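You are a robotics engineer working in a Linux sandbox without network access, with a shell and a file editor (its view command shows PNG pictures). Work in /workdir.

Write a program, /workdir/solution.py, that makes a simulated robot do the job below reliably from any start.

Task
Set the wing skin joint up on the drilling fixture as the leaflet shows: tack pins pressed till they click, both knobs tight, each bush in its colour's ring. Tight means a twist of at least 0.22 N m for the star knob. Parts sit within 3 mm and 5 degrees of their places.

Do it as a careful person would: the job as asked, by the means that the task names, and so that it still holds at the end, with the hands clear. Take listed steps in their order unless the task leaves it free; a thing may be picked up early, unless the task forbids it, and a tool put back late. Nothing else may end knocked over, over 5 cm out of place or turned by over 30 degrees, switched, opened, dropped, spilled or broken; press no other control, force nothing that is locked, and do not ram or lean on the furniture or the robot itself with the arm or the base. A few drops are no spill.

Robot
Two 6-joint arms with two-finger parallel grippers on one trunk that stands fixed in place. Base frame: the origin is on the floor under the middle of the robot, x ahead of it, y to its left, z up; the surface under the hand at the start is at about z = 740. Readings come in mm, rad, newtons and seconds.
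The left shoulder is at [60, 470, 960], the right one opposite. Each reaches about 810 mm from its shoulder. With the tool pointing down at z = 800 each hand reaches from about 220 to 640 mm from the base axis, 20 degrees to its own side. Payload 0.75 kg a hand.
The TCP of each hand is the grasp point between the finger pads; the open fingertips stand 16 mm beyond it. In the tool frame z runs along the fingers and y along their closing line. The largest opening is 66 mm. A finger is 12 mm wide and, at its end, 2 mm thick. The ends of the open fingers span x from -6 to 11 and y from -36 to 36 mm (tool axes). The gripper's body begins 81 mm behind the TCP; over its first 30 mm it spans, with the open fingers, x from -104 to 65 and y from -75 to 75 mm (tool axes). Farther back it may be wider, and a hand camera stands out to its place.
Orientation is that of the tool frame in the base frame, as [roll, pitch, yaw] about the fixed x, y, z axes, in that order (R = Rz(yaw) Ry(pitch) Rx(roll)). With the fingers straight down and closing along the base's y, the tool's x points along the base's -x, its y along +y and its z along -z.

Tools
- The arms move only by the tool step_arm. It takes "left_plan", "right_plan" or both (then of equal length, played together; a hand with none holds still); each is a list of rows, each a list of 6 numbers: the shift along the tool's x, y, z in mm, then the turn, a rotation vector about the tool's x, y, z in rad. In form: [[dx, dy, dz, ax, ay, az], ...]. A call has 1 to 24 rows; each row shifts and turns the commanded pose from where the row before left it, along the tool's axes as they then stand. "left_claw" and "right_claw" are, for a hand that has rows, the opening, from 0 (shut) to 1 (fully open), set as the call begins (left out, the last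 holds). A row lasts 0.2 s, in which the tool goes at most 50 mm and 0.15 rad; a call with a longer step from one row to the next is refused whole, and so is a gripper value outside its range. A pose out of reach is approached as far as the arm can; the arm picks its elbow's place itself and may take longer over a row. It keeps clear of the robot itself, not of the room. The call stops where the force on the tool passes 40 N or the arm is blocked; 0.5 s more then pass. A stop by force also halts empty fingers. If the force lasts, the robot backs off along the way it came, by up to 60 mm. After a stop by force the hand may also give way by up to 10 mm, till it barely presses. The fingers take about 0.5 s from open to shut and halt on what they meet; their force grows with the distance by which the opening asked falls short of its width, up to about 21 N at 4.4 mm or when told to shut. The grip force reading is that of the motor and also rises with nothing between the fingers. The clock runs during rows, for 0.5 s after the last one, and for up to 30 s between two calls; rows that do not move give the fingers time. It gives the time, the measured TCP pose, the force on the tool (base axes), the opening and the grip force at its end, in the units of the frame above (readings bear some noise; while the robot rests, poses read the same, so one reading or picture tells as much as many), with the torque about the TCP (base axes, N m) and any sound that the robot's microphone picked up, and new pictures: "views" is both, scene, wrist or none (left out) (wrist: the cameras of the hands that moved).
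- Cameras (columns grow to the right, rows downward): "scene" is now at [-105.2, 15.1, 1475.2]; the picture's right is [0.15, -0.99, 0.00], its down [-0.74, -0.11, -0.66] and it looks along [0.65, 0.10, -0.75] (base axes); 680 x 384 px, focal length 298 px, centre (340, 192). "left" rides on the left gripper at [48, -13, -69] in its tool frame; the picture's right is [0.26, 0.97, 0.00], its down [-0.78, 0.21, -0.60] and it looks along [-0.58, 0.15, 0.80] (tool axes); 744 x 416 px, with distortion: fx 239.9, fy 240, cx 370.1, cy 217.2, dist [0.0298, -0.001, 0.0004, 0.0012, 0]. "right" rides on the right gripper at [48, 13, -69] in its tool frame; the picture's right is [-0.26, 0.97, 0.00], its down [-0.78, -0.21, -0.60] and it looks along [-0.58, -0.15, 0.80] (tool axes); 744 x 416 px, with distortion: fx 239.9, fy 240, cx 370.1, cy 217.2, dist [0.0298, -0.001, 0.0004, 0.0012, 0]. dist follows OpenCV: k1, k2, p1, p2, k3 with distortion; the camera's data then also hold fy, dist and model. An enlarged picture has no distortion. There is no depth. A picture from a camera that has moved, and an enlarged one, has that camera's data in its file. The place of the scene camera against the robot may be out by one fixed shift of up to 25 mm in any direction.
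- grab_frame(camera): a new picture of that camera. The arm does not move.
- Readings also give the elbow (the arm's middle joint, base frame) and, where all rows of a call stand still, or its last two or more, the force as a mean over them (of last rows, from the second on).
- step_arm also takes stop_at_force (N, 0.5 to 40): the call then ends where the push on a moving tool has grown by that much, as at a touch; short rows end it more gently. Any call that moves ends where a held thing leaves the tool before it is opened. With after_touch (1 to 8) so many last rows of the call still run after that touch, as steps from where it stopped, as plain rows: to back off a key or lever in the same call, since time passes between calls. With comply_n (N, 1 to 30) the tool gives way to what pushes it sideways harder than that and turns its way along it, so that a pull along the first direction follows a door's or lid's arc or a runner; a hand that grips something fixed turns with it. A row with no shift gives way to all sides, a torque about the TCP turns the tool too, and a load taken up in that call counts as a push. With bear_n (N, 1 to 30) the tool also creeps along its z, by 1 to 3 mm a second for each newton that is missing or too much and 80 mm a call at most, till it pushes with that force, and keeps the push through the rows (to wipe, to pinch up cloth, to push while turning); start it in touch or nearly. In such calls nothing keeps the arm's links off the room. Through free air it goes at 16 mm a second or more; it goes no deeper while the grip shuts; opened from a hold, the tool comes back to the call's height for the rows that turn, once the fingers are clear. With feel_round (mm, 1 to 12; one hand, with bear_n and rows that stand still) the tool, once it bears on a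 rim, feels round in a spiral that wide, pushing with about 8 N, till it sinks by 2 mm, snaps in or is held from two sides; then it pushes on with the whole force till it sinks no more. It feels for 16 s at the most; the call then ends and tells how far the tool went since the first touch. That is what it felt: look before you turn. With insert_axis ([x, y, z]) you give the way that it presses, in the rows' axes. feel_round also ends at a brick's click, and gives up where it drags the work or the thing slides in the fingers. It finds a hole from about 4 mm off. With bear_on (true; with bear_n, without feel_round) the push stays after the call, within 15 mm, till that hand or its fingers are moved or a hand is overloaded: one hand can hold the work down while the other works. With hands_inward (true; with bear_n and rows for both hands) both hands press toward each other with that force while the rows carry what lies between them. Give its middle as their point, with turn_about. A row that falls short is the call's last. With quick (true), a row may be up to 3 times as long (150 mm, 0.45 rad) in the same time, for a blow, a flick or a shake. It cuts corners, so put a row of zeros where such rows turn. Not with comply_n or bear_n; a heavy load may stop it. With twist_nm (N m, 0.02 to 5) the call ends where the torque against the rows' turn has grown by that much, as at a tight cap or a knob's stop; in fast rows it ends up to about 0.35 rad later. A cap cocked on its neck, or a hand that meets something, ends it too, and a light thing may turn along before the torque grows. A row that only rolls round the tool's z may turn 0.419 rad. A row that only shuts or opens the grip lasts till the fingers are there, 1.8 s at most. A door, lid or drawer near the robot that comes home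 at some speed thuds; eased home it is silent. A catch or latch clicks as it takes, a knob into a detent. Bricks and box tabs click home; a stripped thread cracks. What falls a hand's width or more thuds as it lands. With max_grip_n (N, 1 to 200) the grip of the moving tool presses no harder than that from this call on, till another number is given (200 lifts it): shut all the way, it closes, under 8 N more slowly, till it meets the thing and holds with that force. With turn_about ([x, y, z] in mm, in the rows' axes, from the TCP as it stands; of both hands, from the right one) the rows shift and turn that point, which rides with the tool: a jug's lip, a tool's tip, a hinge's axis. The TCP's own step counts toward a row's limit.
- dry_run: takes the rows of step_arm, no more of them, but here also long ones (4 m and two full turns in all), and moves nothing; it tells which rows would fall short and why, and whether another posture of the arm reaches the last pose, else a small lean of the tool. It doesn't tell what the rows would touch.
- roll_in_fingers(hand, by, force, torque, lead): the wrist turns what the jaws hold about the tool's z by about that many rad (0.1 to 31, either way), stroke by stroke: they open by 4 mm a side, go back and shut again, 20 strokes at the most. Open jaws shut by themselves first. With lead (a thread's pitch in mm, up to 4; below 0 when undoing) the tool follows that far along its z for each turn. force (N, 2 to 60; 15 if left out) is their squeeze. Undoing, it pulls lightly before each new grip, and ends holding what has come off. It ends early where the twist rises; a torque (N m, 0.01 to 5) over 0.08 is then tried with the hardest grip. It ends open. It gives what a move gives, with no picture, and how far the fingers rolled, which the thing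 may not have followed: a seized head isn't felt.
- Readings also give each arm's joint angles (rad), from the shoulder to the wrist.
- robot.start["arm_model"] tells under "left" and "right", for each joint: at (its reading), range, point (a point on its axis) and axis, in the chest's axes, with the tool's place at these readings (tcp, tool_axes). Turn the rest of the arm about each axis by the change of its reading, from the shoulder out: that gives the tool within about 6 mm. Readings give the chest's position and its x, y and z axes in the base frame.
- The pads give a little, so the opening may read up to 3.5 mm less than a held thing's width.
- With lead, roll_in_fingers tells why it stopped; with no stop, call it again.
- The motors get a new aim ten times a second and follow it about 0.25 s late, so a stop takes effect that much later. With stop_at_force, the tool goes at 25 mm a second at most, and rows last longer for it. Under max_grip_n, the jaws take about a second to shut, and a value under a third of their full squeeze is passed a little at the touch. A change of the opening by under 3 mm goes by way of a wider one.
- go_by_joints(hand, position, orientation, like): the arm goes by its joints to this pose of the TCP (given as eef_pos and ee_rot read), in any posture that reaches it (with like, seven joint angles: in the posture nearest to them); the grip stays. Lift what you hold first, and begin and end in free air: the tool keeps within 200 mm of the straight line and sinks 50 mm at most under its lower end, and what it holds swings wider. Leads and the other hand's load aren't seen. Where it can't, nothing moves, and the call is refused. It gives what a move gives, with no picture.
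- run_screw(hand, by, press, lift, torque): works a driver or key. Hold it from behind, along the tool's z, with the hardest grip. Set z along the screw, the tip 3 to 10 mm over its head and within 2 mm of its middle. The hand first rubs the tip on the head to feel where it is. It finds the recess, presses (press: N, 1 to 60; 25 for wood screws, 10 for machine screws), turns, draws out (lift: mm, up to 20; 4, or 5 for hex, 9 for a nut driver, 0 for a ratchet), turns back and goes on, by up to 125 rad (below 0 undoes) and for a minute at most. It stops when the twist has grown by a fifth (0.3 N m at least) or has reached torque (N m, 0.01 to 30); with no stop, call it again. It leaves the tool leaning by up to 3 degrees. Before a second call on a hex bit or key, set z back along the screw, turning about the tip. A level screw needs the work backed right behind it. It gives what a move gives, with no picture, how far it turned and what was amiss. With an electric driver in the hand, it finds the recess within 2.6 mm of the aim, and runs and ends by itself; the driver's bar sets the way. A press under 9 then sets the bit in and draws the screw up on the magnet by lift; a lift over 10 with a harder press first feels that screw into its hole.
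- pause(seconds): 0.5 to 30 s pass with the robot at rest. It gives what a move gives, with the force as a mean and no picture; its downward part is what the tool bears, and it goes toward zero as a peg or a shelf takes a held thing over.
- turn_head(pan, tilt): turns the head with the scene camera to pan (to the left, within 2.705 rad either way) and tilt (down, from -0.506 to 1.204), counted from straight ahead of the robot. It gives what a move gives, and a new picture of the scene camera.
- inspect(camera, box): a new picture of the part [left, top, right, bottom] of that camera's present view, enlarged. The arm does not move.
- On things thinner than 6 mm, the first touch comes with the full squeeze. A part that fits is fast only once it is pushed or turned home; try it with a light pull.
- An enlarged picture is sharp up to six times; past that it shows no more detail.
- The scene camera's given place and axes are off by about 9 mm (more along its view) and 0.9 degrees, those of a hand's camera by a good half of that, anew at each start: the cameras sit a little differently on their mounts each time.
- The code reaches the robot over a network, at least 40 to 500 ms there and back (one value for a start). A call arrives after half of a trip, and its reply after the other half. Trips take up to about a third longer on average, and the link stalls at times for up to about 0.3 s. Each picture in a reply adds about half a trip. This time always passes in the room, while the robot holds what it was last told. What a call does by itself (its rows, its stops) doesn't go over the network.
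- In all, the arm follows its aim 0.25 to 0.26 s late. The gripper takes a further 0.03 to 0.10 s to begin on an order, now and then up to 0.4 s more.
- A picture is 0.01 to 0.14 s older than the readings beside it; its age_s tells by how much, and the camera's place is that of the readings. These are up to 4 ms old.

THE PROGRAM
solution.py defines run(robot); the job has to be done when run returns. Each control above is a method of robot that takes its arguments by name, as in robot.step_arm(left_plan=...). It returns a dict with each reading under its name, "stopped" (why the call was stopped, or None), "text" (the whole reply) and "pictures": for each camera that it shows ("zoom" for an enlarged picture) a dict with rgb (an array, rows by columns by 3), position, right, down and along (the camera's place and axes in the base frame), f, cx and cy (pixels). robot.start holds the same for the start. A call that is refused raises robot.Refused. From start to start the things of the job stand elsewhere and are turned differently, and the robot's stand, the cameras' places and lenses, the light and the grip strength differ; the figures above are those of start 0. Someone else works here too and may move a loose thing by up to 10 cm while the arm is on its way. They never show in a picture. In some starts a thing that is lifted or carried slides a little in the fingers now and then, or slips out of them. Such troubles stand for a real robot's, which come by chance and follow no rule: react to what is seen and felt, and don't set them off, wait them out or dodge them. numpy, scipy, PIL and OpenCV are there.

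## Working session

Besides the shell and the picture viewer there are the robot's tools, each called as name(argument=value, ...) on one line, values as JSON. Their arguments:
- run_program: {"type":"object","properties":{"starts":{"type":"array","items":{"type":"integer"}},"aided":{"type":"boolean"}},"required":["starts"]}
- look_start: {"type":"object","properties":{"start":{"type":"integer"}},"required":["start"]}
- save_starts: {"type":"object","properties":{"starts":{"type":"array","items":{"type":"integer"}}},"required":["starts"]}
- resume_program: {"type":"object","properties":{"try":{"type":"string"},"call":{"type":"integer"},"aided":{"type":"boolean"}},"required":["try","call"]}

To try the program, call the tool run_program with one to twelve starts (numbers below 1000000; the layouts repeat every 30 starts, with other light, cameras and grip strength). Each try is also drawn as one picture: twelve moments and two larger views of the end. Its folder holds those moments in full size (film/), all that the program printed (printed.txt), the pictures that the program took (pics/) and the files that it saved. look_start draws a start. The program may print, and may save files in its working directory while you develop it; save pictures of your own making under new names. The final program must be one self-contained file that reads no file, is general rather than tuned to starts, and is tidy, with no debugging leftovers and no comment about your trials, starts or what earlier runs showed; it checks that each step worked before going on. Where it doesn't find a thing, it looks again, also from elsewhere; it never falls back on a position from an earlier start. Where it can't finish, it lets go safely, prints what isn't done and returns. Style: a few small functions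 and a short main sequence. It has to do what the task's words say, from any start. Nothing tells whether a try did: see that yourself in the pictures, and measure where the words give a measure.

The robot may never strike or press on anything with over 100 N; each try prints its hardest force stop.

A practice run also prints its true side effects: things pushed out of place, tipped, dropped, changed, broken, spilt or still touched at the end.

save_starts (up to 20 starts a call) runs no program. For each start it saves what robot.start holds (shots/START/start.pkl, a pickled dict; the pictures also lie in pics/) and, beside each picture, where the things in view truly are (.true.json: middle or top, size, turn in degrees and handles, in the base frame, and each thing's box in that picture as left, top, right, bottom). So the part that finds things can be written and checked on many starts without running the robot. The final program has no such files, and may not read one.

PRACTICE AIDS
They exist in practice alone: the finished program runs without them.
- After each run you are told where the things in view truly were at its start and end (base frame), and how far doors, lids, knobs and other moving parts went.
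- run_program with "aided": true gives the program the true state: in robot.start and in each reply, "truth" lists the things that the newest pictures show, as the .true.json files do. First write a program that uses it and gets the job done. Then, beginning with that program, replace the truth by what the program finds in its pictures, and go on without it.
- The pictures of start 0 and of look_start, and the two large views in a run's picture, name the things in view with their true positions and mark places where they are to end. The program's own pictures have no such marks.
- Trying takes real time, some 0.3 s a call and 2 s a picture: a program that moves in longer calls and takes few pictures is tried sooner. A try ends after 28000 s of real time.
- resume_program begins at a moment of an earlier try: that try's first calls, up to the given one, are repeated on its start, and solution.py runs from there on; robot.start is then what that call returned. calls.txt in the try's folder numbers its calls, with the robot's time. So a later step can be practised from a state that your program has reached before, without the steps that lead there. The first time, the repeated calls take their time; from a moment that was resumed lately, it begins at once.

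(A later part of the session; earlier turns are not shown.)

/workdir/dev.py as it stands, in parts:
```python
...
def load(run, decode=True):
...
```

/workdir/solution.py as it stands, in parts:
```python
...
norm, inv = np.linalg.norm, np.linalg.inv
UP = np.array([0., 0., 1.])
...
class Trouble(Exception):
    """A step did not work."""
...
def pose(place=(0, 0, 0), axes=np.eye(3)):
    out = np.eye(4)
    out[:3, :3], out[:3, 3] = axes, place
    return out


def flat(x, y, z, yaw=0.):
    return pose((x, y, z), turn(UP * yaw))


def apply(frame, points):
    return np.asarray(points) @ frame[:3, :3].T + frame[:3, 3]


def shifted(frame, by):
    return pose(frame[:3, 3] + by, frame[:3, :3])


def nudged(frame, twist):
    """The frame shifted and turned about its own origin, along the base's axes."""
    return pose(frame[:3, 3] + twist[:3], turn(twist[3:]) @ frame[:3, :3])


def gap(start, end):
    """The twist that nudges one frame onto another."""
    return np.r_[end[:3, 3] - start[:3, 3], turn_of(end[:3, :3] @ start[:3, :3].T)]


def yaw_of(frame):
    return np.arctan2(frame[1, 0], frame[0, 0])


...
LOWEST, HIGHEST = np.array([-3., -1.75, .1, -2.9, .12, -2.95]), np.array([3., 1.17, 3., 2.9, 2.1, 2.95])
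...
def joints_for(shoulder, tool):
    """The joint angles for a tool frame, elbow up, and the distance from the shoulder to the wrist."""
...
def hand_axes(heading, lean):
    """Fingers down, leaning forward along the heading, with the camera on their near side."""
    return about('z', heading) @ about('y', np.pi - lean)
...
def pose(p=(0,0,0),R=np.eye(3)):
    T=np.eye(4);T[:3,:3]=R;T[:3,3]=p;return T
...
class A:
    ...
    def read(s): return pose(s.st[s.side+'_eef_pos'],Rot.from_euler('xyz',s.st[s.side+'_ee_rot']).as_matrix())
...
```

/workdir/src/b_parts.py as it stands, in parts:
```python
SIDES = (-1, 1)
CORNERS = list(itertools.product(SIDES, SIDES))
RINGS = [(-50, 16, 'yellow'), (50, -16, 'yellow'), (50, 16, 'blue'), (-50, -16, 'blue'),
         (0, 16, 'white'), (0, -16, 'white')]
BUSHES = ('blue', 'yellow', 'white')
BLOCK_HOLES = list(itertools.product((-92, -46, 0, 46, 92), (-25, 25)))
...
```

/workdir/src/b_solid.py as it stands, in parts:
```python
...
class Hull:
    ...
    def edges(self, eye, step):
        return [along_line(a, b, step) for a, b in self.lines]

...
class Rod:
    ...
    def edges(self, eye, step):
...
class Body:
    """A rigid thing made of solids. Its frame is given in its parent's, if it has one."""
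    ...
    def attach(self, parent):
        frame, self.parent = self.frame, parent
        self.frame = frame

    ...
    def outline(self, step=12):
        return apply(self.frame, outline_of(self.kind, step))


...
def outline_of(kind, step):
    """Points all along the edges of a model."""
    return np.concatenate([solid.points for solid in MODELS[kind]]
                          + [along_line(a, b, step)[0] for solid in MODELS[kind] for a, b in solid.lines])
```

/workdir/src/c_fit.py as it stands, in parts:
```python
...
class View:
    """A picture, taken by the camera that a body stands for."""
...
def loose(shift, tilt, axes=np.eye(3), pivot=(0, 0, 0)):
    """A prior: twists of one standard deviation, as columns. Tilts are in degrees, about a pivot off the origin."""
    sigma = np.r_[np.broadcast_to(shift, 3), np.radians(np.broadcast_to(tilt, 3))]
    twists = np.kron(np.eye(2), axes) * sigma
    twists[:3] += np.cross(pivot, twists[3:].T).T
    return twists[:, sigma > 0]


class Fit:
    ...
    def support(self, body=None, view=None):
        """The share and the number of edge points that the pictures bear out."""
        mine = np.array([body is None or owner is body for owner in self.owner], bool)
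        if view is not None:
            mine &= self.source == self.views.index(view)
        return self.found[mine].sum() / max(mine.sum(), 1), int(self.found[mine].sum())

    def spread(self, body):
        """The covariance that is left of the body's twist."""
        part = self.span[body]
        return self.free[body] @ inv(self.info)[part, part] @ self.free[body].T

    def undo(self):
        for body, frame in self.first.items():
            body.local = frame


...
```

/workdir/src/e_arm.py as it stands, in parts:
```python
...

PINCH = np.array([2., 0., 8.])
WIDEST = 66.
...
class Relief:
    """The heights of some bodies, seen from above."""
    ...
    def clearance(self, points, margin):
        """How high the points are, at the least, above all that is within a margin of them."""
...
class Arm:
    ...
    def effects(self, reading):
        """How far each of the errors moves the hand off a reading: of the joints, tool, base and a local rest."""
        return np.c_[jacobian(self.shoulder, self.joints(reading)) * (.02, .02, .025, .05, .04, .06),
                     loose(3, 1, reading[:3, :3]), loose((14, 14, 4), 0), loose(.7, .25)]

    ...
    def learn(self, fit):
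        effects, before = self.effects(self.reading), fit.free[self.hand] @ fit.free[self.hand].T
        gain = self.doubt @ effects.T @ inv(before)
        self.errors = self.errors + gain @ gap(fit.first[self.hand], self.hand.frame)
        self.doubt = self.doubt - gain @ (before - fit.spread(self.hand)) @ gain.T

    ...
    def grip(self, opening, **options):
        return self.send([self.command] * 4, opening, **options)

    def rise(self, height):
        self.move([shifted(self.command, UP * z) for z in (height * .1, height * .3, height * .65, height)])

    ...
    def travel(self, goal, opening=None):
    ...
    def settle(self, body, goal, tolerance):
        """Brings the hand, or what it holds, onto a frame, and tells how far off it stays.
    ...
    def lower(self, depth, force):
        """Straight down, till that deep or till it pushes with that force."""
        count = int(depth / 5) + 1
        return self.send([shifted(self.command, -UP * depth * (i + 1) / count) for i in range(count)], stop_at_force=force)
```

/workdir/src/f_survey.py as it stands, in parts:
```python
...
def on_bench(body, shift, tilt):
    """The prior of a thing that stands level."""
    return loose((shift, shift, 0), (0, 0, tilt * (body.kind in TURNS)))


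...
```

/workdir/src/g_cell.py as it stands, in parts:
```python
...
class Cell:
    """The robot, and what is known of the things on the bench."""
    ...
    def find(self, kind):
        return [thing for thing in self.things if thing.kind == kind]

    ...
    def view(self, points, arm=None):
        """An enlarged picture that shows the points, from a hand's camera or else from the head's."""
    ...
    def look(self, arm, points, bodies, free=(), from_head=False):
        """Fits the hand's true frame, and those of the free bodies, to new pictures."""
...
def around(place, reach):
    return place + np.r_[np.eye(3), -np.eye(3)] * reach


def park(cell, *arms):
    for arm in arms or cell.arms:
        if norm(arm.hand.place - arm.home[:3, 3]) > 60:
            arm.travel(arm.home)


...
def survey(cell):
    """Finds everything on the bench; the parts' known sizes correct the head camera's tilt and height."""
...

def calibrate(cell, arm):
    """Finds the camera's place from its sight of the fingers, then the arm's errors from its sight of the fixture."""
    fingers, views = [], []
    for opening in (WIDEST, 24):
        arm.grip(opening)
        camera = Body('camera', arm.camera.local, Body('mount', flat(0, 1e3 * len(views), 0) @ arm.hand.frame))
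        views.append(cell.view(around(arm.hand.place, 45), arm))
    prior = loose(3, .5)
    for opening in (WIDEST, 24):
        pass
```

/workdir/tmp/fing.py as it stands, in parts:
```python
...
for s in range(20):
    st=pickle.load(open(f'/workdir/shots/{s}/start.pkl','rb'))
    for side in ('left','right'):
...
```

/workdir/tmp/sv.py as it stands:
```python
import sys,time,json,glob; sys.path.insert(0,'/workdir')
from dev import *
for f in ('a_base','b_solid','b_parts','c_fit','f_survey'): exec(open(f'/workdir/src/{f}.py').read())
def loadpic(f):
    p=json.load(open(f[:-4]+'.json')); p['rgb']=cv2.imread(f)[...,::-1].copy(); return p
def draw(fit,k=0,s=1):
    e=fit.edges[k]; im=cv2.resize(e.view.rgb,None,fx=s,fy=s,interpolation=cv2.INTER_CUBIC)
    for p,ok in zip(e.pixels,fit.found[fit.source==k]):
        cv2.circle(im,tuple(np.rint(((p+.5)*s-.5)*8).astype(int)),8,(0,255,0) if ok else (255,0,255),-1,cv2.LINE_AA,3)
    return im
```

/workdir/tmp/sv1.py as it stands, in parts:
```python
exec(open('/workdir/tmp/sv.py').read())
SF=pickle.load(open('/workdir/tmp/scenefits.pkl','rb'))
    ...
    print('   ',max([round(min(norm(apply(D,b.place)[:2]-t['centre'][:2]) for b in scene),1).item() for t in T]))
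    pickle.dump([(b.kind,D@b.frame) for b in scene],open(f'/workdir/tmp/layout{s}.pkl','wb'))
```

```bash
cd /workdir && python - <<'E'
s=open('src/g_cell.py').read()
s=s[:s.index('def calibrate(cell, arm):')]+'''def calibrate_camera(cell, arm):
    """Finds a hand camera's place on the hand from its sight of the fingers."""
    prior = loose(3, .5)
    for opening in (WIDEST, 24):
        arm.grip(opening)
        fit = Fit([cell.view(around(arm.hand.place, 45), arm)], arm.fingers, arm.fingers, {arm.camera: prior})
        show(fit)  #dev
        prior = np.linalg.cholesky(fit.spread(arm.camera))


def calibrate_arm(cell, arm):
    """Learns an arm's errors from its sight of the fixture in several postures."""
    fixture, good = cell.things[0], 0
    for y, z, heading, lean in ((130, 130, .9, .3), (90, 110, 1.55, .5), (170, 110, .1, 0), (60, 110, .7, .75),
                                (150, 150, 1.2, .1), (120, 120, .5, .3)):
        arm.travel(pose(fixture.place + (-50, y * arm.side, z), hand_axes(-heading * arm.side, lean)), WIDEST)
        fit = cell.look(arm, around(fixture.place, 200), cell.things[:6])
        if fit.support()[0] > .5:
            arm.learn(fit)
            good += 1
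        else:
            fit.undo()
        if good == 4:
            return
    raise Trouble(f'the {arm.name} camera does not make the fixture out')
'''
open('src/g_cell.py','w').write(s)
E
cat > src/h_plan.py <<'E'


# ---------------------------------------------------------------- choosing an arm and a grasp

GRIPS = dict(board=((0, 0, 12), 50), skin=((0, 12, 16), 5), stringer=((0, 0, 16), 4), jig=((0, 0, 11), 58),
             pin=((0, 0, 42), 12.8), spacer=((0, 0, 16), 22), knob=((0, 0, 20), 33),
             **{colour: ((0, 0, 37), 20) for colour in BUSHES})


class Seat:
    """Where a part belongs, on a support or on the bench, and how far above that it starts to go in."""

    def __init__(self, kind, support, local, entry):
        self.kind, self.support, self.local, self.entry = kind, support, local, entry

    @property
    def frame(self):
        return self.support.frame @ self.local if self.support else self.local


def spins(count):
    return [flat(0, 0, 0, 2 * np.pi * k / count) for k in range(count)]


def grasps(kind):
    """Frames of the hand in the part's, each with how awkward it is."""
    for heading in (0, np.pi)[:1 + (kind == 'skin')]:
        for back in (0, 15, 30, 45) if kind == 'skin' else (0,):
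            for lean in np.radians(np.arange(0, 56, 5)):
                place = np.add(GRIPS[kind][0], (-back * np.cos(heading), 0, 0))
                yield (lean / .5) ** 2 + (back / 10) ** 2, pose(place, hand_axes(heading, lean)) @ pose(-PINCH)


def strain(arm, hand):
    """How awkward a frame of the hand is for the arm."""
    if joints_for(arm.shoulder, hand)[1] > STRETCH + 25:
        return np.inf
    reading = nudged(hand, -arm.effects(hand) @ arm.errors)
    (q, low), (_, high) = (joints_for(arm.shoulder, shifted(reading, UP * z)) for z in (0, 60))
    if max(low, high) > STRETCH or (q < LOWEST).any() or (q > HIGHEST).any():
        return np.inf
    return (max(low - 550, 0) / 16) ** 2 + (.3 / q[4]) ** 2 + (q[3] / 1.5) ** 2 + (q[5] / 2) ** 4


class Site:
    """The room for a hand around a part, where it is or where it is to be."""

    def __init__(self, cell, part, frame, count):
        others = [thing for thing in cell.things if thing is not part]
        self.frames, self.width = [frame @ spin for spin in spins(count)], GRIPS[part.kind][1]
        self.for_fingers = Relief(others, frame[:3, 3], 170, 1.)
        self.for_palm = Relief(others + [Body(part.kind, frame)], frame[:3, 3], 330, 3.)

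    def crowding(self, hand, opening):
        fingers = apply(hand, np.concatenate([outline_of(('finger', side), 4) + (0, side * opening / 2, 0) for side in SIDES]))
        palm = apply(hand, outline_of('palm', 10))
        return (sum(cost for margin, cost in ((1, np.inf), (3, 6), (6, 2)) if self.for_fingers.clearance(fingers, margin) < .5)
                + sum(cost for margin, cost in ((3, np.inf), (9, 4), (18, 1)) if self.for_palm.clearance(palm, margin) < margin))

    def best(self, arm, grasp, gaps=(16, 9)):
        """The least cost of a grasp here, with the part's frame and the opening for it."""
        best = np.inf, None, None
        for cost, frame in sorted(((strain(arm, frame @ grasp), frame) for frame in self.frames), key=lambda found: found[0]):
            for rank, extra in enumerate(gaps):
                if cost + rank < best[0]:
                    opening = min(self.width + extra, WIDEST)
                    best = min(best, (cost + rank + self.crowding(frame @ grasp, opening), frame, opening),
                               key=lambda found: found[0])
        return best


def seat_site(cell, part, seat):
    return Site(cell, part, seat.frame, TURNS[part.kind] if part.kind in LONG else 24)


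def plan(cell, part, seat):
    """The best way to carry a part to a seat with one hand: its cost, the arm, the grasp and the opening."""
    source, target = Site(cell, part, part.frame, TURNS.get(part.kind, 24)), seat_site(cell, part, seat)
    best = np.inf, None, None, None
    for (cost, grasp), arm in itertools.product(grasps(part.kind), cell.arms):
        if cost < best[0]:
            taking, frame, opening = source.best(arm, grasp)
            if cost + taking < best[0]:
                best = min(best, (cost + taking + target.best(arm, grasp, (8,))[0], arm, inv(part.frame) @ frame @ grasp, opening),
                           key=lambda found: found[0])
    return best
E
cat > src/i_skills.py <<'E'


# ---------------------------------------------------------------- taking and setting down

def focus(body, frame):
    """Points that a picture has to take in to show a part at a frame, and what is next to it."""
    reach = LONG.get(body.kind, 0) + 15
    return np.r_[around(frame[:3, 3] + UP * 15, 48), apply(frame, [(-reach, 0, 0), (reach, 0, 0)])]


def pick(cell, arm, part, grasp, opening):
    hand = part.frame @ grasp
    above = part.outline()[:, 2].max() - hand[2, 3] + 28
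    arm.travel(shifted(hand, UP * above), opening)
    prior = loose((1.5, 1.5, .3), (1.5, 1.5, 0)) if part.kind == 'pin' else on_bench(part, 1.5, 1 if part.kind in LONG else 5)
    fit = cell.look(arm, focus(part, part.frame), [part], {part: prior})
    if fit.support(part)[0] < .4:
        fit.undo()
        raise Trouble(f'the {part.kind} is not where it was')
    arm.learn(fit)
    hand = part.frame @ grasp
    arm.settle(arm.hand, shifted(hand, UP * above), 1.)
    arm.lower(arm.hand.place[2] - hand[2, 3], 10)
    note(f'pick miss {gap(arm.hand.frame, hand).round(3)}')  #dev
    if arm.hand.place[2] - hand[2, 3] > 4:
        raise Trouble(f'the fingers met something above the {part.kind}')
    arm.grip(0)
    note(f'pick width {arm.width} miss {gap(arm.hand.frame, hand).round(3)}')  #dev
    if not -4.5 < arm.width - GRIPS[part.kind][1] < 4:
        raise Trouble(f'the fingers missed the {part.kind}')
    part.attach(arm.hand)
    arm.held = part
    part.local = shifted(part.local, (0, -apply(part.local, GRIPS[part.kind][0])[1], 0))


def in_hand(arm, shift, pitch):
    """The prior of the held part: the jaws fix it across, but it may sit higher, or turned between them."""
    return loose((shift, .5, shift), (1.5, pitch, 1.5), arm.hand.frame[:3, :3], apply(arm.hand.frame, PINCH) - arm.held.place)


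def sight(cell, arm, seat):
    """Measures how the held part stands to its seat."""
    part = arm.held
    near = [thing for thing in [cell.things[0]] + cell.placed if seat.support]
    free = {seat.support: on_bench(seat.support, .3, .1)} if seat.support in cell.placed else {}
    for shift, pitch in ((1.2, 2), (4, 10)):
        fit = cell.look(arm, focus(part, shifted(part.frame, -UP * 12)), [part] + near,
                        {part: in_hand(arm, shift, pitch), **free}, from_head=True)
        if fit.support(part)[0] > .45:
            arm.learn(fit)
            note(f'in hand {gap(fit.first[part], part.local).round(3)} hand {gap(fit.first[arm.hand], arm.hand.frame).round(3)}')  #dev
            return
        fit.undo()
    raise Trouble(f'the {part.kind} is not seen in the fingers')


def aim(cell, arm, seat):
    """The seat's frame, turned as suits the arm best."""
    cost, frame, _ = seat_site(cell, arm.held, seat).best(arm, inv(arm.held.local), (8,))
    if cost == np.inf:
        raise Trouble(f'the {seat.kind} cannot be set down as it sits in the fingers')
    return inv(seat.frame) @ frame


def insert(cell, arm, seat):
    part = arm.held
    spin = aim(cell, arm, seat)
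    arm.travel(shifted(seat.frame @ spin, UP * (seat.entry + 9)) @ inv(part.local))
    for _ in range(5):
        sight(cell, arm, seat)
        goal = seat.frame @ spin
        arm.settle(part, shifted(goal, UP * (seat.entry + 4)), .6)
        stopped = arm.lower(part.place[2] - goal[2, 3] + 6, 10)
        note(f'insert miss {gap(part.frame, goal).round(3)} F {arm.force} {stopped}')  #dev
        if part.place[2] - goal[2, 3] < 2.5:
            return
        arm.rise(goal[2, 3] + seat.entry + 20 - part.place[2])
    raise Trouble(f'the {part.kind} does not go in')


def release(cell, arm, seat):
    part = arm.held
    arm.held = None
    part.attach(None)
    arm.grip(GRIPS[part.kind][1] + 8)
    part.frame = min((seat.frame @ spin for spin in spins(TURNS[part.kind] if part.kind in LONG else 72)),
                     key=lambda frame: norm(gap(frame, part.frame)[3:]))
    arm.rise(part.outline()[:, 2].max() - arm.hand.place[2] + 36)
    fit = cell.look(arm, focus(part, part.frame), [part, cell.things[0]] + cell.placed, {part: loose(1.5, 1 if part.kind in LONG else 3)})
    note(f'released {part.kind} off {gap(fit.first[part], part.frame).round(3)}')  #dev
    arm.learn(fit)


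def carry(cell, part, seat, way):
    _, arm, grasp, opening = way
    park(cell, cell.arms[arm.side > 0])
    pick(cell, arm, part, grasp, opening)
    insert(cell, arm, seat)
    release(cell, arm, seat)
E
cat > src/j_main.py <<'E'


# ---------------------------------------------------------------- the job

def leaflet_order(cell):
    """The seats, in the order in which they are to be filled."""
    fixture, stringer, jig = (cell.find(kind)[0] for kind in ('fixture', 'stringer', 'jig'))
    return ([Seat('board', fixture, flat(0, 0, 12), 16),
             Seat('skin', fixture, flat(0, 38, 28), 8), Seat('skin', fixture, flat(0, -38, 28, np.pi), 8),
             Seat('stringer', fixture, flat(0, 0, 32), 54)]
            + [Seat('pin', stringer, flat(100 * x, 21 * y, -10), 14) for x, y in CORNERS]
            + [Seat('spacer', fixture, flat(155 * x, 0, 36), 50) for x in SIDES]
            + [Seat('jig', fixture, flat(0, 0, 60), 26)]
            + [Seat('knob', fixture, flat(155 * x, 0, 72), 14) for x in SIDES]
            + [Seat(colour, jig, flat(x, y, -17), 29) for x, y, colour in RINGS])


def fill(cell, seat):
    loose_parts = [part for part in cell.find(seat.kind) if part not in cell.placed]
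    way, part = min(((plan(cell, part, seat), part) for part in loose_parts), key=lambda found: found[0][0])
    note(f'==== {seat.kind} {part.place.round()} -> {seat.frame[:3, 3].round()} cost {way[0]:.1f} {way[1] and (way[1].name, np.degrees(np.arccos(-way[2][2, 2])).round(), way[3])}')  #dev
    if way[0] == np.inf:
        raise Trouble('out of reach')
    carry(cell, part, seat, way)
    cell.placed.append(part)


def prepare(robot):
    cell = Cell(robot)
    for arm in cell.arms:
        arm.travel(arm.home)
        calibrate_camera(cell, arm)
    survey(cell)
    for arm in cell.arms[::-1]:
        calibrate_arm(cell, arm)
        if arm.side < 0:
            park(cell, arm)
    cell.todo = leaflet_order(cell)
    return cell


def run(robot):
    robot = dev_start(robot)  #dev
    cell = resumed(robot) or prepare(robot)
    while cell.todo and dev_go(cell):
        fill(cell, cell.todo[0])
        cell.todo.pop(0)
E
cat > src/z_dev.py <<'E'


# ---- development aids
import pickle as _pk, time as _tm, sys as _sys, types as _ty, os as _os, json as _js
np.set_printoptions(precision=3, suppress=True, linewidth=200)
_m = _sys.modules['sol'] = _ty.ModuleType('sol')
for _n, _c in list(globals().items()):
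    if isinstance(_c, type) and _c.__module__ == Body.__module__ and _n != 'Body':
        setattr(_m, _n, _c)
_m.Body = Body
for _c in list(vars(_m).values()):
    if isinstance(_c, type): _c.__module__ = 'sol'
Cell.__getstate__ = lambda self: {k: v for k, v in self.__dict__.items() if k not in ('robot', 'reply')}
View.__getstate__ = lambda self: {k: v for k, v in self.__dict__.items() if k not in ('smooth', 'masks')}
def _set(self, d):
    self.__dict__.update(d); self.smooth = cv2.GaussianBlur(self.rgb.astype(np.float32), (0, 0), .8)
View.__setstate__ = _set
DEV = dict(n=0, t=0, t0=_tm.time(), on=False, cfg={})
class Logged:
    def __init__(self, robot):
        self.r = robot; self.Refused = robot.Refused; self.start = robot.start; self.f = open('log.pkl', 'wb')
    def __getattr__(self, name):
        def call(**kw):
            DEV['n'] += 1
            rep = getattr(self.r, name)(**kw)
            DEV['t'] = rep.get('time_s', DEV['t'])
            _pk.dump((name, kw, {k: v for k, v in rep.items() if k != 'pictures'}, DEV['n']), self.f); self.f.flush()
            if rep.get('stopped'): note(f'   stopped: {rep["stopped"][:110]}')
            extra = [l for l in rep['text'].split('\n') if not l.startswith(('left_', 'right_', 'time_s', 'chest', 'head pan', 'stopped'))]
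            if extra and name not in ('inspect', 'turn_head'): note(f'   text: {" / ".join(extra)[:300]}')
            return rep
        return call
def note(text):
    if DEV['on']: DEV['out'].write(f'{DEV["n"]:4d} {DEV["t"]:6.0f} {_tm.time() - DEV["t0"]:5.0f} {text}\n')
    else: print(text)
def dev_start(robot):
    DEV['out'] = open('out.txt', 'w', buffering=1); DEV['on'] = True; _os.makedirs('dbg', exist_ok=True)
    DEV['cfg'] = _js.load(open('/workdir/dev.json'))
    return Logged(robot)
def overlay(fit, k=0, s=1):
    e = fit.edges[k]; im = cv2.resize(e.view.rgb, None, fx=s, fy=s, interpolation=cv2.INTER_CUBIC)
    for p, ok in zip(e.pixels, fit.found[fit.source == k]):
        cv2.circle(im, tuple(np.rint(((p + .5) * s - .5) * 8).astype(int)), 8, (0, 255, 0) if ok else (255, 0, 255), -1, cv2.LINE_AA, 3)
    return im
def show(fit):
    note('look ' + ' '.join(f'{str(b.kind)[:8]} {fit.support(b)[0]:.2f}/{fit.support(b)[1]}' for b in fit.bodies if (fit.owner == b).any()) + f' |x| {norm(fit.x):.1f}')
    if DEV['on']:
        ims = [cv2.resize(overlay(fit, k), (744, 417)) for k in range(len(fit.views))]
        cv2.imwrite(f'dbg/{DEV["n"]:04d}.jpg', np.hstack(ims)[..., ::-1], [1, 92])
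def snapshot(cell, *more):
    if DEV['on']: _pk.dump((cell, *more), open(f'dbg/{DEV["n"]:04d}.pkl', 'wb'))
def dev_go(cell):
    _pk.dump(cell, open(f'state{DEV["n"]:04d}_{len(cell.todo)}.pkl', 'wb'))
    return len(cell.todo) > DEV['cfg'].get('left', 0)
def resumed(robot):
    if DEV['cfg'].get('resume'):
        cell = _pk.load(open(DEV['cfg']['resume'], 'rb')); cell.robot = robot
        DEV['n'] = int(_os.path.basename(DEV['cfg']['resume'])[5:9])
        for arm in cell.arms: arm.read(robot.start)
        return cell
E
cat > build.py <<'E'
import sys,json,re
parts='a_base b_solid b_parts c_fit d_kin f_survey e_arm g_cell h_plan i_skills j_main'.split()
src='\n\n\n'.join(open(f'/workdir/src/{p}.py').read().strip('\n') for p in parts)+'\n'
if sys.argv[1:]==['final']:
    src=''.join(l for l in src.splitlines(True) if not l.rstrip().endswith('#dev'))
else:
    src+=open('/workdir/src/z_dev.py').read()
    json.dump(dict((a.split('=')[0],int(a.split('=')[1]) if a.split('=')[1].isdigit() else a.split('=')[1]) for a in sys.argv[1:]),open('/workdir/dev.json','w'))
open('/workdir/solution.py','w').write(src)
E
python - <<'E'
def sub(f,a,b):
    s=open(f).read(); assert s.count(a)==1,(f,a,s.count(a)); open(f,'w').write(s.replace(a,b))
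sub('/workdir/src/b_parts.py',"BUSHES = (","LONG = dict(board=85, skin=100, stringer=155, jig=155)\nBUSHES = (")
E
cat > tmp/pl.py <<'E'
import sys,time,pickle; sys.path.insert(0,'/workdir')
exec(open('/workdir/solution.py').read())
class R: pass
for s in map(int,sys.argv[1:]):
    r=R(); r.start=pickle.load(open(f'/workdir/shots/{s}/start.pkl','rb'))
    cell=Cell(r); cell.things=[Body(k,f) for k,f in pickle.load(open(f'/workdir/tmp/layout{s}.pkl','rb'))]
    print('start',s,cell.things[0].place.round())
    for seat in leaflet_order(cell):
        t=time.time()
        way,part=min(((plan(cell,p,seat),p) for p in cell.find(seat.kind) if p not in cell.placed),key=lambda f:f[0][0])
        print(f'  {seat.kind} {part.place[:2].round()} -> {seat.frame[:2,3].round()} {way[0]:.1f}',way[1] and (way[1].name,int(np.degrees(np.arccos(-way[2][2,2])).round()),way[3]),round(time.time()-t,1))
        part.frame=seat.frame; cell.placed.append(part)
E
python build.py left=15; export OMP_NUM_THREADS=1 OPENBLAS_NUM_THREADS=1; python tmp/sv1.py 4 7 > tmp/o1.txt & python tmp/sv1.py 8 10 > tmp/o2.txt; wait; cat tmp/o1.txt tmp/o2.txt | cut -c 150-300;  python tmp/pl.py 1 2
```

```text
0.82 spa 0.75 (0.00) blu 0.83 blu 0.72 (0.00) yel 0.82 yel 0.66 (0.00) whi 0.82 whi 0.76 (0.11)

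0.88 spa 0.83 (0.00) blu 0.78 blu 0.68 (0.05) yel 0.77 yel 0.71 (0.00) whi 0.76 whi 0.64 (0.00)

0.79 spa 0.78 (0.00) blu 0.85 blu 0.66 (0.04) yel 0.76 yel 0.72 (0.00) whi 0.88 whi 0.65 (0.00)

 0.81 spa 0.69 (0.00) blu 0.81 blu 0.67 (0.00) yel 0.66 yel 0.55 (0.00) whi 0.76 whi 0.65 (0.00)

start 1 [500.  40. 739.]
  board [328. 391.] -> [500.  40.] 4.2 ('left', 25, 66) 0.3
  skin [564. 279.] -> [462.  40.] 5.0 ('left', 10, 21) 0.4
  skin [508. 394.] -> [538.  40.] 16.3 ('left', 35, 21) 0.3
  stringer [337.  45.] -> [500.  40.] 2.1 ('left', 25, 20) 0.1
  pin [ 469. -320.] -> [521. -60.] 1.1 ('right', 20, 28.8) 1.6
  pin [ 469. -370.] -> [479. -60.] 0.5 ('right', 10, 28.8) 1.1
  pin [ 423. -370.] -> [521. 140.] inf None 1.1
  pin [ 423. -320.] -> [479. 140.] 11.3 ('right', 55, 28.8) 0.6
  spacer [ 298. -372.] -> [ 500. -115.] 0.9 ('right', 5, 38) 0.7
  spacer [ 296. -459.] -> [500. 195.] inf None 0.6
  jig [ 453. -220.] -> [500.  40.] 15.3 ('right', 40, 66.0) 0.1
  knob [ 537. -453.] -> [ 500. -115.] 0.4 ('right', 5, 49) 0.4
  knob [450. 553.] -> [500. 195.] 0.2 ('left', 0, 49) 0.1
  yellow [ 659. -132.] -> [484. -10.] inf None 0.7
  yellow [ 693. -400.] -> [516.  90.] inf None 0.3
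  blue [ 447. -430.] -> [484.  90.] inf None 1.1
  blue [ 634. -478.] -> [516. -10.] inf None 0.5
  white [ 565. -151.] -> [484.  40.] inf None 1.0
  white [ 340. -324.] -> [516.  40.] inf None 0.9
start 2 [450. -10. 739.]
  board [270. 431.] -> [450. -10.] inf None 0.1
  skin [436. 269.] -> [412. -10.] 4.7 ('left', 15, 21) 0.5
  skin [452. 398.] -> [488. -10.] 13.4 ('left', 35, 21) 0.2
  stringer [291. -38.] -> [450. -10.] 1.2 ('right', 20, 20) 0.1
  pin [ 419. -370.] -> [ 471. -110.] 0.2 ('right', 0, 28.8) 0.9
  pin [ 419. -420.] -> [ 429. -110.] 0.2 ('right', 0, 28.8) 0.8
  pin [ 373. -370.] -> [471.  90.] 5.8 ('right', 40, 28.8) 1.6
  pin [ 373. -420.] -> [429.  90.] 4.3 ('right', 35, 28.8) 0.7
  spacer [ 360. -614.] -> [ 450. -165.] 0.4 ('right', 0, 38) 0.5
  spacer [ 306. -387.] -> [450. 145.] inf None 0.6
  jig [ 415. -270.] -> [450. -10.] 1.8 ('right', 20, 66.0) 0.1
  knob [ 337. -482.] -> [ 450. -165.] 0.5 ('right', 0, 49) 0.4
  knob [449. 531.] -> [450. 145.] 0.2 ('left', 0, 49) 0.1
  yellow [ 469. -326.] -> [434. -60.] inf None 1.8
  yellow [ 603. -146.] -> [466.  40.] inf None 0.4
  blue [ 514. -202.] -> [434.  40.] inf None 1.0
  blue [ 581. -101.] -> [466. -60.] inf None 0.4
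  white [ 626. -472.] -> [434. -10.] inf None 1.3
  white [ 703. -329.] -> [466. -10.] inf None 0.5
```

```bash
cd /workdir && python - <<'E'
def sub(f,a,b):
    s=open(f).read(); assert s.count(a)==1,(f,a,s.count(a)); open(f,'w').write(s.replace(a,b))
sub('src/e_arm.py',"[2., 0., 8.]","[2.8, 0., 11.]")
sub('src/h_plan.py','''board=((0, 0, 12), 50), skin=((0, 12, 16), 5), stringer=((0, 0, 16), 4), jig=((0, 0, 11), 58),
             pin=((0, 0, 42), 12.8), spacer=((0, 0, 16), 22), knob=((0, 0, 20), 33),
             **{colour: ((0, 0, 37), 20)''','''board=((0, 0, 10), 50), skin=((0, 12, 13), 5), stringer=((0, 0, 13), 4), jig=((0, 0, 8.5), 58),
             pin=((0, 0, 40), 12.8), spacer=((0, 0, 13), 22), knob=((0, 0, 18), 33),
             **{colour: ((0, 0, 38), 20)''')
E
python build.py left=15; cat > tmp/pl2.py <<'E'
import sys,time,pickle; sys.path.insert(0,'/workdir')
exec(open('/workdir/solution.py').read())
class R: pass
s,kind,a=int(sys.argv[1]),sys.argv[2],int(sys.argv[3])
r=R(); r.start=pickle.load(open(f'/workdir/shots/{s}/start.pkl','rb'))
cell=Cell(r); cell.things=[Body(k,f) for k,f in pickle.load(open(f'/workdir/tmp/layout{s}.pkl','rb'))]
part=cell.find(kind)[0]; seat=[x for x in leaflet_order(cell) if x.kind==kind][0]; arm=cell.arms[a]
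S=Site(cell,part,part.frame,2); T=seat_site(cell,part,seat); print(part.place,yaw_of(part.frame))
for c,g in grasps(kind):
    print(round(c,1),*[(joints_for(arm.shoulder,f@g)[0].round(1).tolist(),round(float(strain(arm,f@g)),1),X.crowding(f@g,66)) for X in (S,T) for f in X.frames if joints_for(arm.shoulder,f@g)[1]<620])
E
python tmp/pl2.py 2 board 0;python tmp/pl2.py 1 jig 1; python -c "
import pickle; d=pickle.load(open('/workdir/shots/1/start.pkl','rb'))['arm_model']['left']; print(d)"
```

```text
[269.972 430.898 737.791] 1.5380176407852428
0.0 ([-0.2, 0.2, 2.6, -0.0, 0.3, -1.7], 1.4, 0) ([-0.2, 0.2, 2.6, -0.0, 0.3, 1.4], 1.1, 0) ([-0.9, 1.4, 0.2, 0.0, 1.6, -2.5], inf, 0)
0.0 ([-0.3, 0.2, 2.6, 0.2, 0.4, -2.0], 1.8, 0) ([-0.1, 0.2, 2.6, -0.3, 0.3, 1.8], 1.5, 0) ([-0.9, 1.4, 0.2, -0.1, 1.5, 0.7], inf, 0)
0.1 ([-0.3, 0.2, 2.6, 0.4, 0.4, -2.3], 2.3, 0) ([-0.0, 0.2, 2.6, -0.5, 0.4, 2.1], 2.0, 0) ([-0.9, 1.1, 0.6, -0.1, 1.2, 0.7], inf, 0)
0.3 ([-0.4, 0.2, 2.6, 0.5, 0.5, -2.5], 2.8, 0) ([0.1, 0.2, 2.6, -0.7, 0.4, 2.3], 2.6, 0) ([-0.8, 1.1, 0.8, -0.2, 1.1, 0.8], 3.3, 0)
0.5 ([-0.5, 0.3, 2.5, 0.6, 0.6, -2.6], 3.3, 0) ([0.1, 0.3, 2.6, -0.8, 0.5, 2.5], 3.3, 0) ([-0.8, 1.0, 0.9, -0.3, 1.0, 0.9], 1.1, 0)
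0.8 ([-0.5, 0.3, 2.5, 0.7, 0.6, -2.7], 3.7, 0) ([0.2, 0.3, 2.6, -0.9, 0.6, 2.7], 3.8, 0) ([-0.8, 1.0, 1.0, -0.4, 0.9, 1.0], 0.3, 0)
1.1 ([-0.6, 0.4, 2.5, 0.7, 0.7, -2.8], 4.0, 0) ([0.3, 0.3, 2.6, -0.9, 0.6, 2.8], 4.3, 0) ([-0.8, 0.9, 1.1, -0.5, 0.8, 1.1], 0.4, 0)
1.5 ([-0.7, 0.4, 2.4, 0.7, 0.8, -2.8], 4.3, 0) ([0.4, 0.4, 2.6, -1.0, 0.7, 2.9], 4.7, 1) ([-0.7, 0.9, 1.2, -0.7, 0.7, 1.3], 0.6, 1)
1.9 ([-0.7, 0.5, 2.4, 0.7, 0.9, -2.9], 4.6, 1) ([0.4, 0.4, 2.5, -1.0, 0.8, 2.9], 5.1, 1) ([-0.7, 0.9, 1.3, -0.9, 0.7, 1.5], 0.9, 1)
2.5 ([-0.7, 0.5, 2.4, 0.7, 1.0, -2.9], 4.8, 5) ([0.5, 0.5, 2.5, -1.0, 0.9, 3.0], inf, 5) ([-0.7, 0.9, 1.3, -1.1, 0.7, 1.7], 1.2, inf)
3.0 ([-0.8, 0.6, 2.3, 0.7, 1.0, -2.9], 5.0, 5) ([0.5, 0.6, 2.5, -0.9, 0.9, 3.0], inf, 5) ([-0.7, 0.9, 1.3, -1.3, 0.7, 1.9], 1.7, inf)
3.7 ([-0.8, 0.6, 2.3, 0.7, 1.1, -3.0], inf, inf) ([0.6, 0.6, 2.4, -0.9, 1.0, 3.0], inf, inf) ([-0.7, 0.9, 1.4, -1.5, 0.7, 2.1], 2.2, inf)
[ 452.915 -220.099  739.774] -0.021380072126678095
0.0 ([0.6, 0.7, 1.6, -0.0, 0.9, 0.6], 0.1, 0) ([0.6, 0.7, 1.6, -0.0, 0.9, -2.5], 2.8, 0)
0.0 ([0.6, 0.7, 1.6, -0.1, 0.8, 0.7], 0.2, 0) ([0.5, 0.7, 1.5, 0.1, 1.0, -2.6], 3.0, 0)
0.1 ([0.6, 0.6, 1.7, -0.2, 0.7, 0.8], 0.2, 0) ([0.5, 0.8, 1.4, 0.1, 1.1, -2.6], 3.1, 0)
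0.3 ([0.6, 0.6, 1.8, -0.3, 0.6, 0.9], 0.4, 0) ([0.5, 0.8, 1.3, 0.1, 1.2, -2.7], 3.3, 0)
0.5 ([0.7, 0.6, 1.8, -0.5, 0.5, 1.1], 0.6, 0) ([0.5, 0.9, 1.2, 0.2, 1.3, -2.7], 3.4, 0)
0.8 ([0.7, 0.6, 1.9, -0.7, 0.4, 1.4], 1.0, 0) ([0.5, 0.9, 1.1, 0.2, 1.5, -2.7], 3.4, 0) ([0.8, 1.3, 0.2, 0.3, 1.3, -0.8], inf, 0)
1.1 ([0.7, 0.6, 2.0, -1.1, 0.4, 1.7], 1.6, 0) ([0.5, 1.0, 1.0, 0.2, 1.6, -2.7], 3.5, 0) ([0.7, 1.2, 0.5, 0.4, 1.2, -0.9], inf, 0)
1.5 ([0.7, 0.6, 2.0, -1.4, 0.4, 2.0], 2.4, 0) ([0.5, 1.1, 0.9, 0.3, 1.7, -2.7], 4.9, 0) ([0.7, 1.1, 0.7, 0.5, 1.0, -1.0], inf, 0)
1.9 ([0.8, 0.6, 2.0, -1.6, 0.5, 2.3], 3.3, 1) ([0.4, 1.2, 0.7, 0.3, 1.8, -2.7], inf, 1) ([0.7, 1.1, 0.8, 0.7, 0.9, -1.2], 3.9, 1)
2.5 ([0.8, 0.6, 2.1, -1.8, 0.6, 2.5], 4.2, 5) ([0.4, 1.3, 0.5, 0.3, 2.0, -2.7], inf, 5) ([0.7, 1.0, 0.9, 0.8, 0.8, -1.3], 2.3, 5)
3.0 ([0.8, 0.6, 2.1, -1.9, 0.7, 2.6], 4.9, inf) ([0.4, 1.5, 0.2, 0.4, 2.2, -2.6], inf, inf) ([0.7, 1.0, 1.0, 1.0, 0.8, -1.5], 1.5, inf)
3.7 ([0.9, 0.7, 2.1, -2.0, 0.8, 2.8], 5.6, inf) ([0.7, 1.0, 1.0, 1.1, 0.8, -1.6], 1.3, inf)
{'at': [0.97459, 0.61715, 0.0, 0.90705, 0.00052, 1.64323, 0.96988], 'range': [[-3.05433, 3.05433], [-1.81514, 1.22173], [0.0, 0.0], [0.03491, 3.10669], [-3.05433, 3.05433], [-1.8326, 2.19911], [-3.05433, 3.05433]], 'point': [[60.0, 470.0, -48.1], [60.0, 470.0, 0.0], [60.0, 470.0, 0.0], [184.8, 286.2, 210.2], [296.9, 120.8, 219.5], [353.0, 38.2, 224.2], [351.5, 40.4, 119.4]], 'axis': [[0.0, 0.0, -1.0], [0.8275, 0.5615, 0.0], [0.0, 0.0, 0.0], [0.8275, 0.5615, 0.0], [-0.5609, 0.8266, -0.0465], [0.8275, 0.5615, -0.0005], [0.0149, -0.0212, 0.9997]], 'slides': [False, False, False, False, False, False, False], 'tcp': [350.1, 42.4, 24.5], 'tool_axes': [[-0.9999, 0.0038, 0.0142], [0.0041, 0.9998, 0.0211], [-0.0141, 0.0212, -0.9997]]}
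```

run_program(starts=[1,2])

```text
start 1: the program crashed; ended at 147 s after 59 calls; force stops 0; side effects: none; picture: runs/010_start1/film.png
truly, at the start (base frame, mm): backing board middle [328.0, 390.0, 748.0], turned -86.0 degrees; skin panel middle [564.0, 279.0, 752.0], turned 4.0 degrees; skin panel middle [508.0, 394.0, 752.0], turned -2.0 degrees; primed splice stringer middle [337.0, 45.0, 752.0], turned -79.0 degrees; drill jig bar middle [453.0, -220.0, 746.0], turned -1.0 degrees; blue slip bush middle [635.0, -478.0, 761.0], turned 38.0 degrees; blue slip bush middle [448.0, -430.0, 761.0], turned 12.0 degrees; yellow slip bush middle [659.0, -132.0, 761.0], turned 162.0 degrees; yellow slip bush middle [693.0, -401.0, 761.0], turned 135.0 degrees; white slip bush middle [340.0, -324.0, 761.0], turned -33.0 degrees; white slip bush middle [565.0, -151.0, 761.0], turned -128.0 degrees; brass spacer middle [298.0, -372.0, 752.0], turned 50.0 degrees; brass spacer middle [296.0, -459.0, 752.0], turned -121.0 degrees; copper tack pin middle [423.0, -320.0, 784.0], turned -90.0 degrees; copper tack pin middle [423.0, -370.0, 784.0], turned -90.0 degrees; copper tack pin middle [469.0, -320.0, 784.0], turned -90.0 degrees
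truly, at the end (base frame, mm): backing board middle [496.0, 39.0, 768.0], turned -93.0 degrees; skin panel middle [509.0, 297.0, 752.0], turned 5.0 degrees; skin panel middle [508.0, 394.0, 752.0], turned -2.0 degrees; primed splice stringer middle [337.0, 45.0, 752.0], turned -79.0 degrees; drill jig bar middle [453.0, -220.0, 746.0], turned -1.0 degrees; blue slip bush middle [635.0, -478.0, 761.0], turned 38.0 degrees; blue slip bush middle [448.0, -430.0, 761.0], turned 12.0 degrees; yellow slip bush middle [659.0, -132.0, 761.0], turned 162.0 degrees; yellow slip bush middle [693.0, -401.0, 761.0], turned 135.0 degrees; white slip bush middle [340.0, -324.0, 761.0], turned -33.0 degrees; white slip bush middle [565.0, -151.0, 761.0], turned -128.0 degrees; brass spacer middle [298.0, -372.0, 752.0], turned 50.0 degrees; brass spacer middle [296.0, -459.0, 752.0], turned -121.0 degrees; copper tack pin middle [423.0, -320.0, 784.0], turned -90.0 degrees; copper tack pin middle [423.0, -370.0, 784.0], turned -90.0 degrees; copper tack pin middle [469.0, -320.0, 784.0], turned -90.0 degrees
Traceback (most recent call last):
  File "solution.py", line 1173, in run
    fill(cell, cell.todo[0])
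    ~~~~^^^^^^^^^^^^^^^^^^^^
  File "solution.py", line 1151, in fill
    carry(cell, part, seat, way)
    ~~~~~^^^^^^^^^^^^^^^^^^^^^^^
  File "solution.py", line 1125, in carry
    pick(cell, arm, part, grasp, opening)
    ~~~~^^^^^^^^^^^^^^^^^^^^^^^^^^^^^^^^^
  File "solution.py", line 1042, in pick
    arm.travel(shifted(hand, UP * above), opening)
    ~~~~~~~~~~^^^^^^^^^^^^^^^^^^^^^^^^^^^^^^^^^^^^
  File "solution.py", line 806, in travel
    self.move(up + commands + down, opening)
    ~~~~~~~~~^^^^^^^^^^^^^^^^^^^^^^^^^^^^^^^
  File "solution.py", line 774, in move
    raise Trouble(f'the {self.name} arm stopped: {stopped}')
sol.Trouble: the left arm stopped: stopped in row 9 (left hand): the held thing left the tool; the commanded pose is now the measured one

start 2: the program crashed; ended at 349 s after 145 calls; force stops 0; side effects: dj skin1 is still touched; picture: runs/010_start2/film.png
truly, at the start (base frame, mm): backing board middle [270.0, 431.0, 748.0], turned 88.0 degrees; skin panel middle [436.0, 269.0, 752.0], turned -5.0 degrees; skin panel middle [452.0, 398.0, 752.0], turned 0.0 degrees; primed splice stringer middle [291.0, -38.0, 752.0], turned -75.0 degrees; drill jig bar middle [414.0, -270.0, 746.0], turned 0.0 degrees; blue slip bush middle [582.0, -101.0, 761.0], turned 170.0 degrees; blue slip bush middle [514.0, -202.0, 761.0], turned -116.0 degrees; yellow slip bush middle [469.0, -326.0, 761.0], turned -2.0 degrees; yellow slip bush middle [603.0, -146.0, 761.0], turned -139.0 degrees; white slip bush middle [626.0, -472.0, 761.0], turned 47.0 degrees; white slip bush middle [704.0, -329.0, 761.0], turned -83.0 degrees; brass spacer middle [360.0, -614.0, 752.0], turned 103.0 degrees; brass spacer middle [306.0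, -387.0, 752.0], turned 107.0 degrees; copper tack pin middle [373.0, -370.0, 784.0], turned -90.0 degrees; copper tack pin middle [373.0, -420.0, 784.0], turned -90.0 degrees; copper tack pin middle [419.0, -370.0, 784.0], turned -90.0 degrees
truly, at the end (base frame, mm): backing board middle [449.0, -9.0, 760.0], turned 90.0 degrees; skin panel middle [412.0, -10.0, 780.0], turned 90.0 degrees; skin panel middle [558.0, 88.0, 774.0], turned -69.0 degrees; primed splice stringer middle [291.0, -38.0, 752.0], turned -75.0 degrees; drill jig bar middle [414.0, -270.0, 746.0], turned 0.0 degrees; blue slip bush middle [582.0, -101.0, 761.0], turned 170.0 degrees; blue slip bush middle [514.0, -202.0, 761.0], turned -116.0 degrees; yellow slip bush middle [469.0, -326.0, 761.0], turned -2.0 degrees; yellow slip bush middle [603.0, -146.0, 761.0], turned -139.0 degrees; white slip bush middle [626.0, -472.0, 761.0], turned 47.0 degrees; white slip bush middle [704.0, -329.0, 761.0], turned -83.0 degrees; brass spacer middle [360.0, -614.0, 752.0], turned 103.0 degrees; brass spacer middle [306.0, -387.0, 752.0], turned 107.0 degrees; copper tack pin middle [373.0, -370.0, 784.0], turned -90.0 degrees; copper tack pin middle [373.0, -420.0, 784.0], turned -90.0 degrees; copper tack pin middle [419.0, -370.0, 784.0], turned -90.0 degrees
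Traceback (most recent call last):
  File "solution.py", line 1173, in run
    fill(cell, cell.todo[0])
    ~~~~^^^^^^^^^^^^^^^^^^^^
  File "solution.py", line 1151, in fill
    carry(cell, part, seat, way)
    ~~~~~^^^^^^^^^^^^^^^^^^^^^^^
  File "solution.py", line 1126, in carry
    insert(cell, arm, seat)
    ~~~~~~^^^^^^^^^^^^^^^^^
  File "solution.py", line 1098, in insert
    sight(cell, arm, seat)
    ~~~~~^^^^^^^^^^^^^^^^^
  File "solution.py", line 1082, in sight
    raise Trouble(f'the {part.kind} is not seen in the fingers')
sol.Trouble: the skin is not seen in the fingers
```

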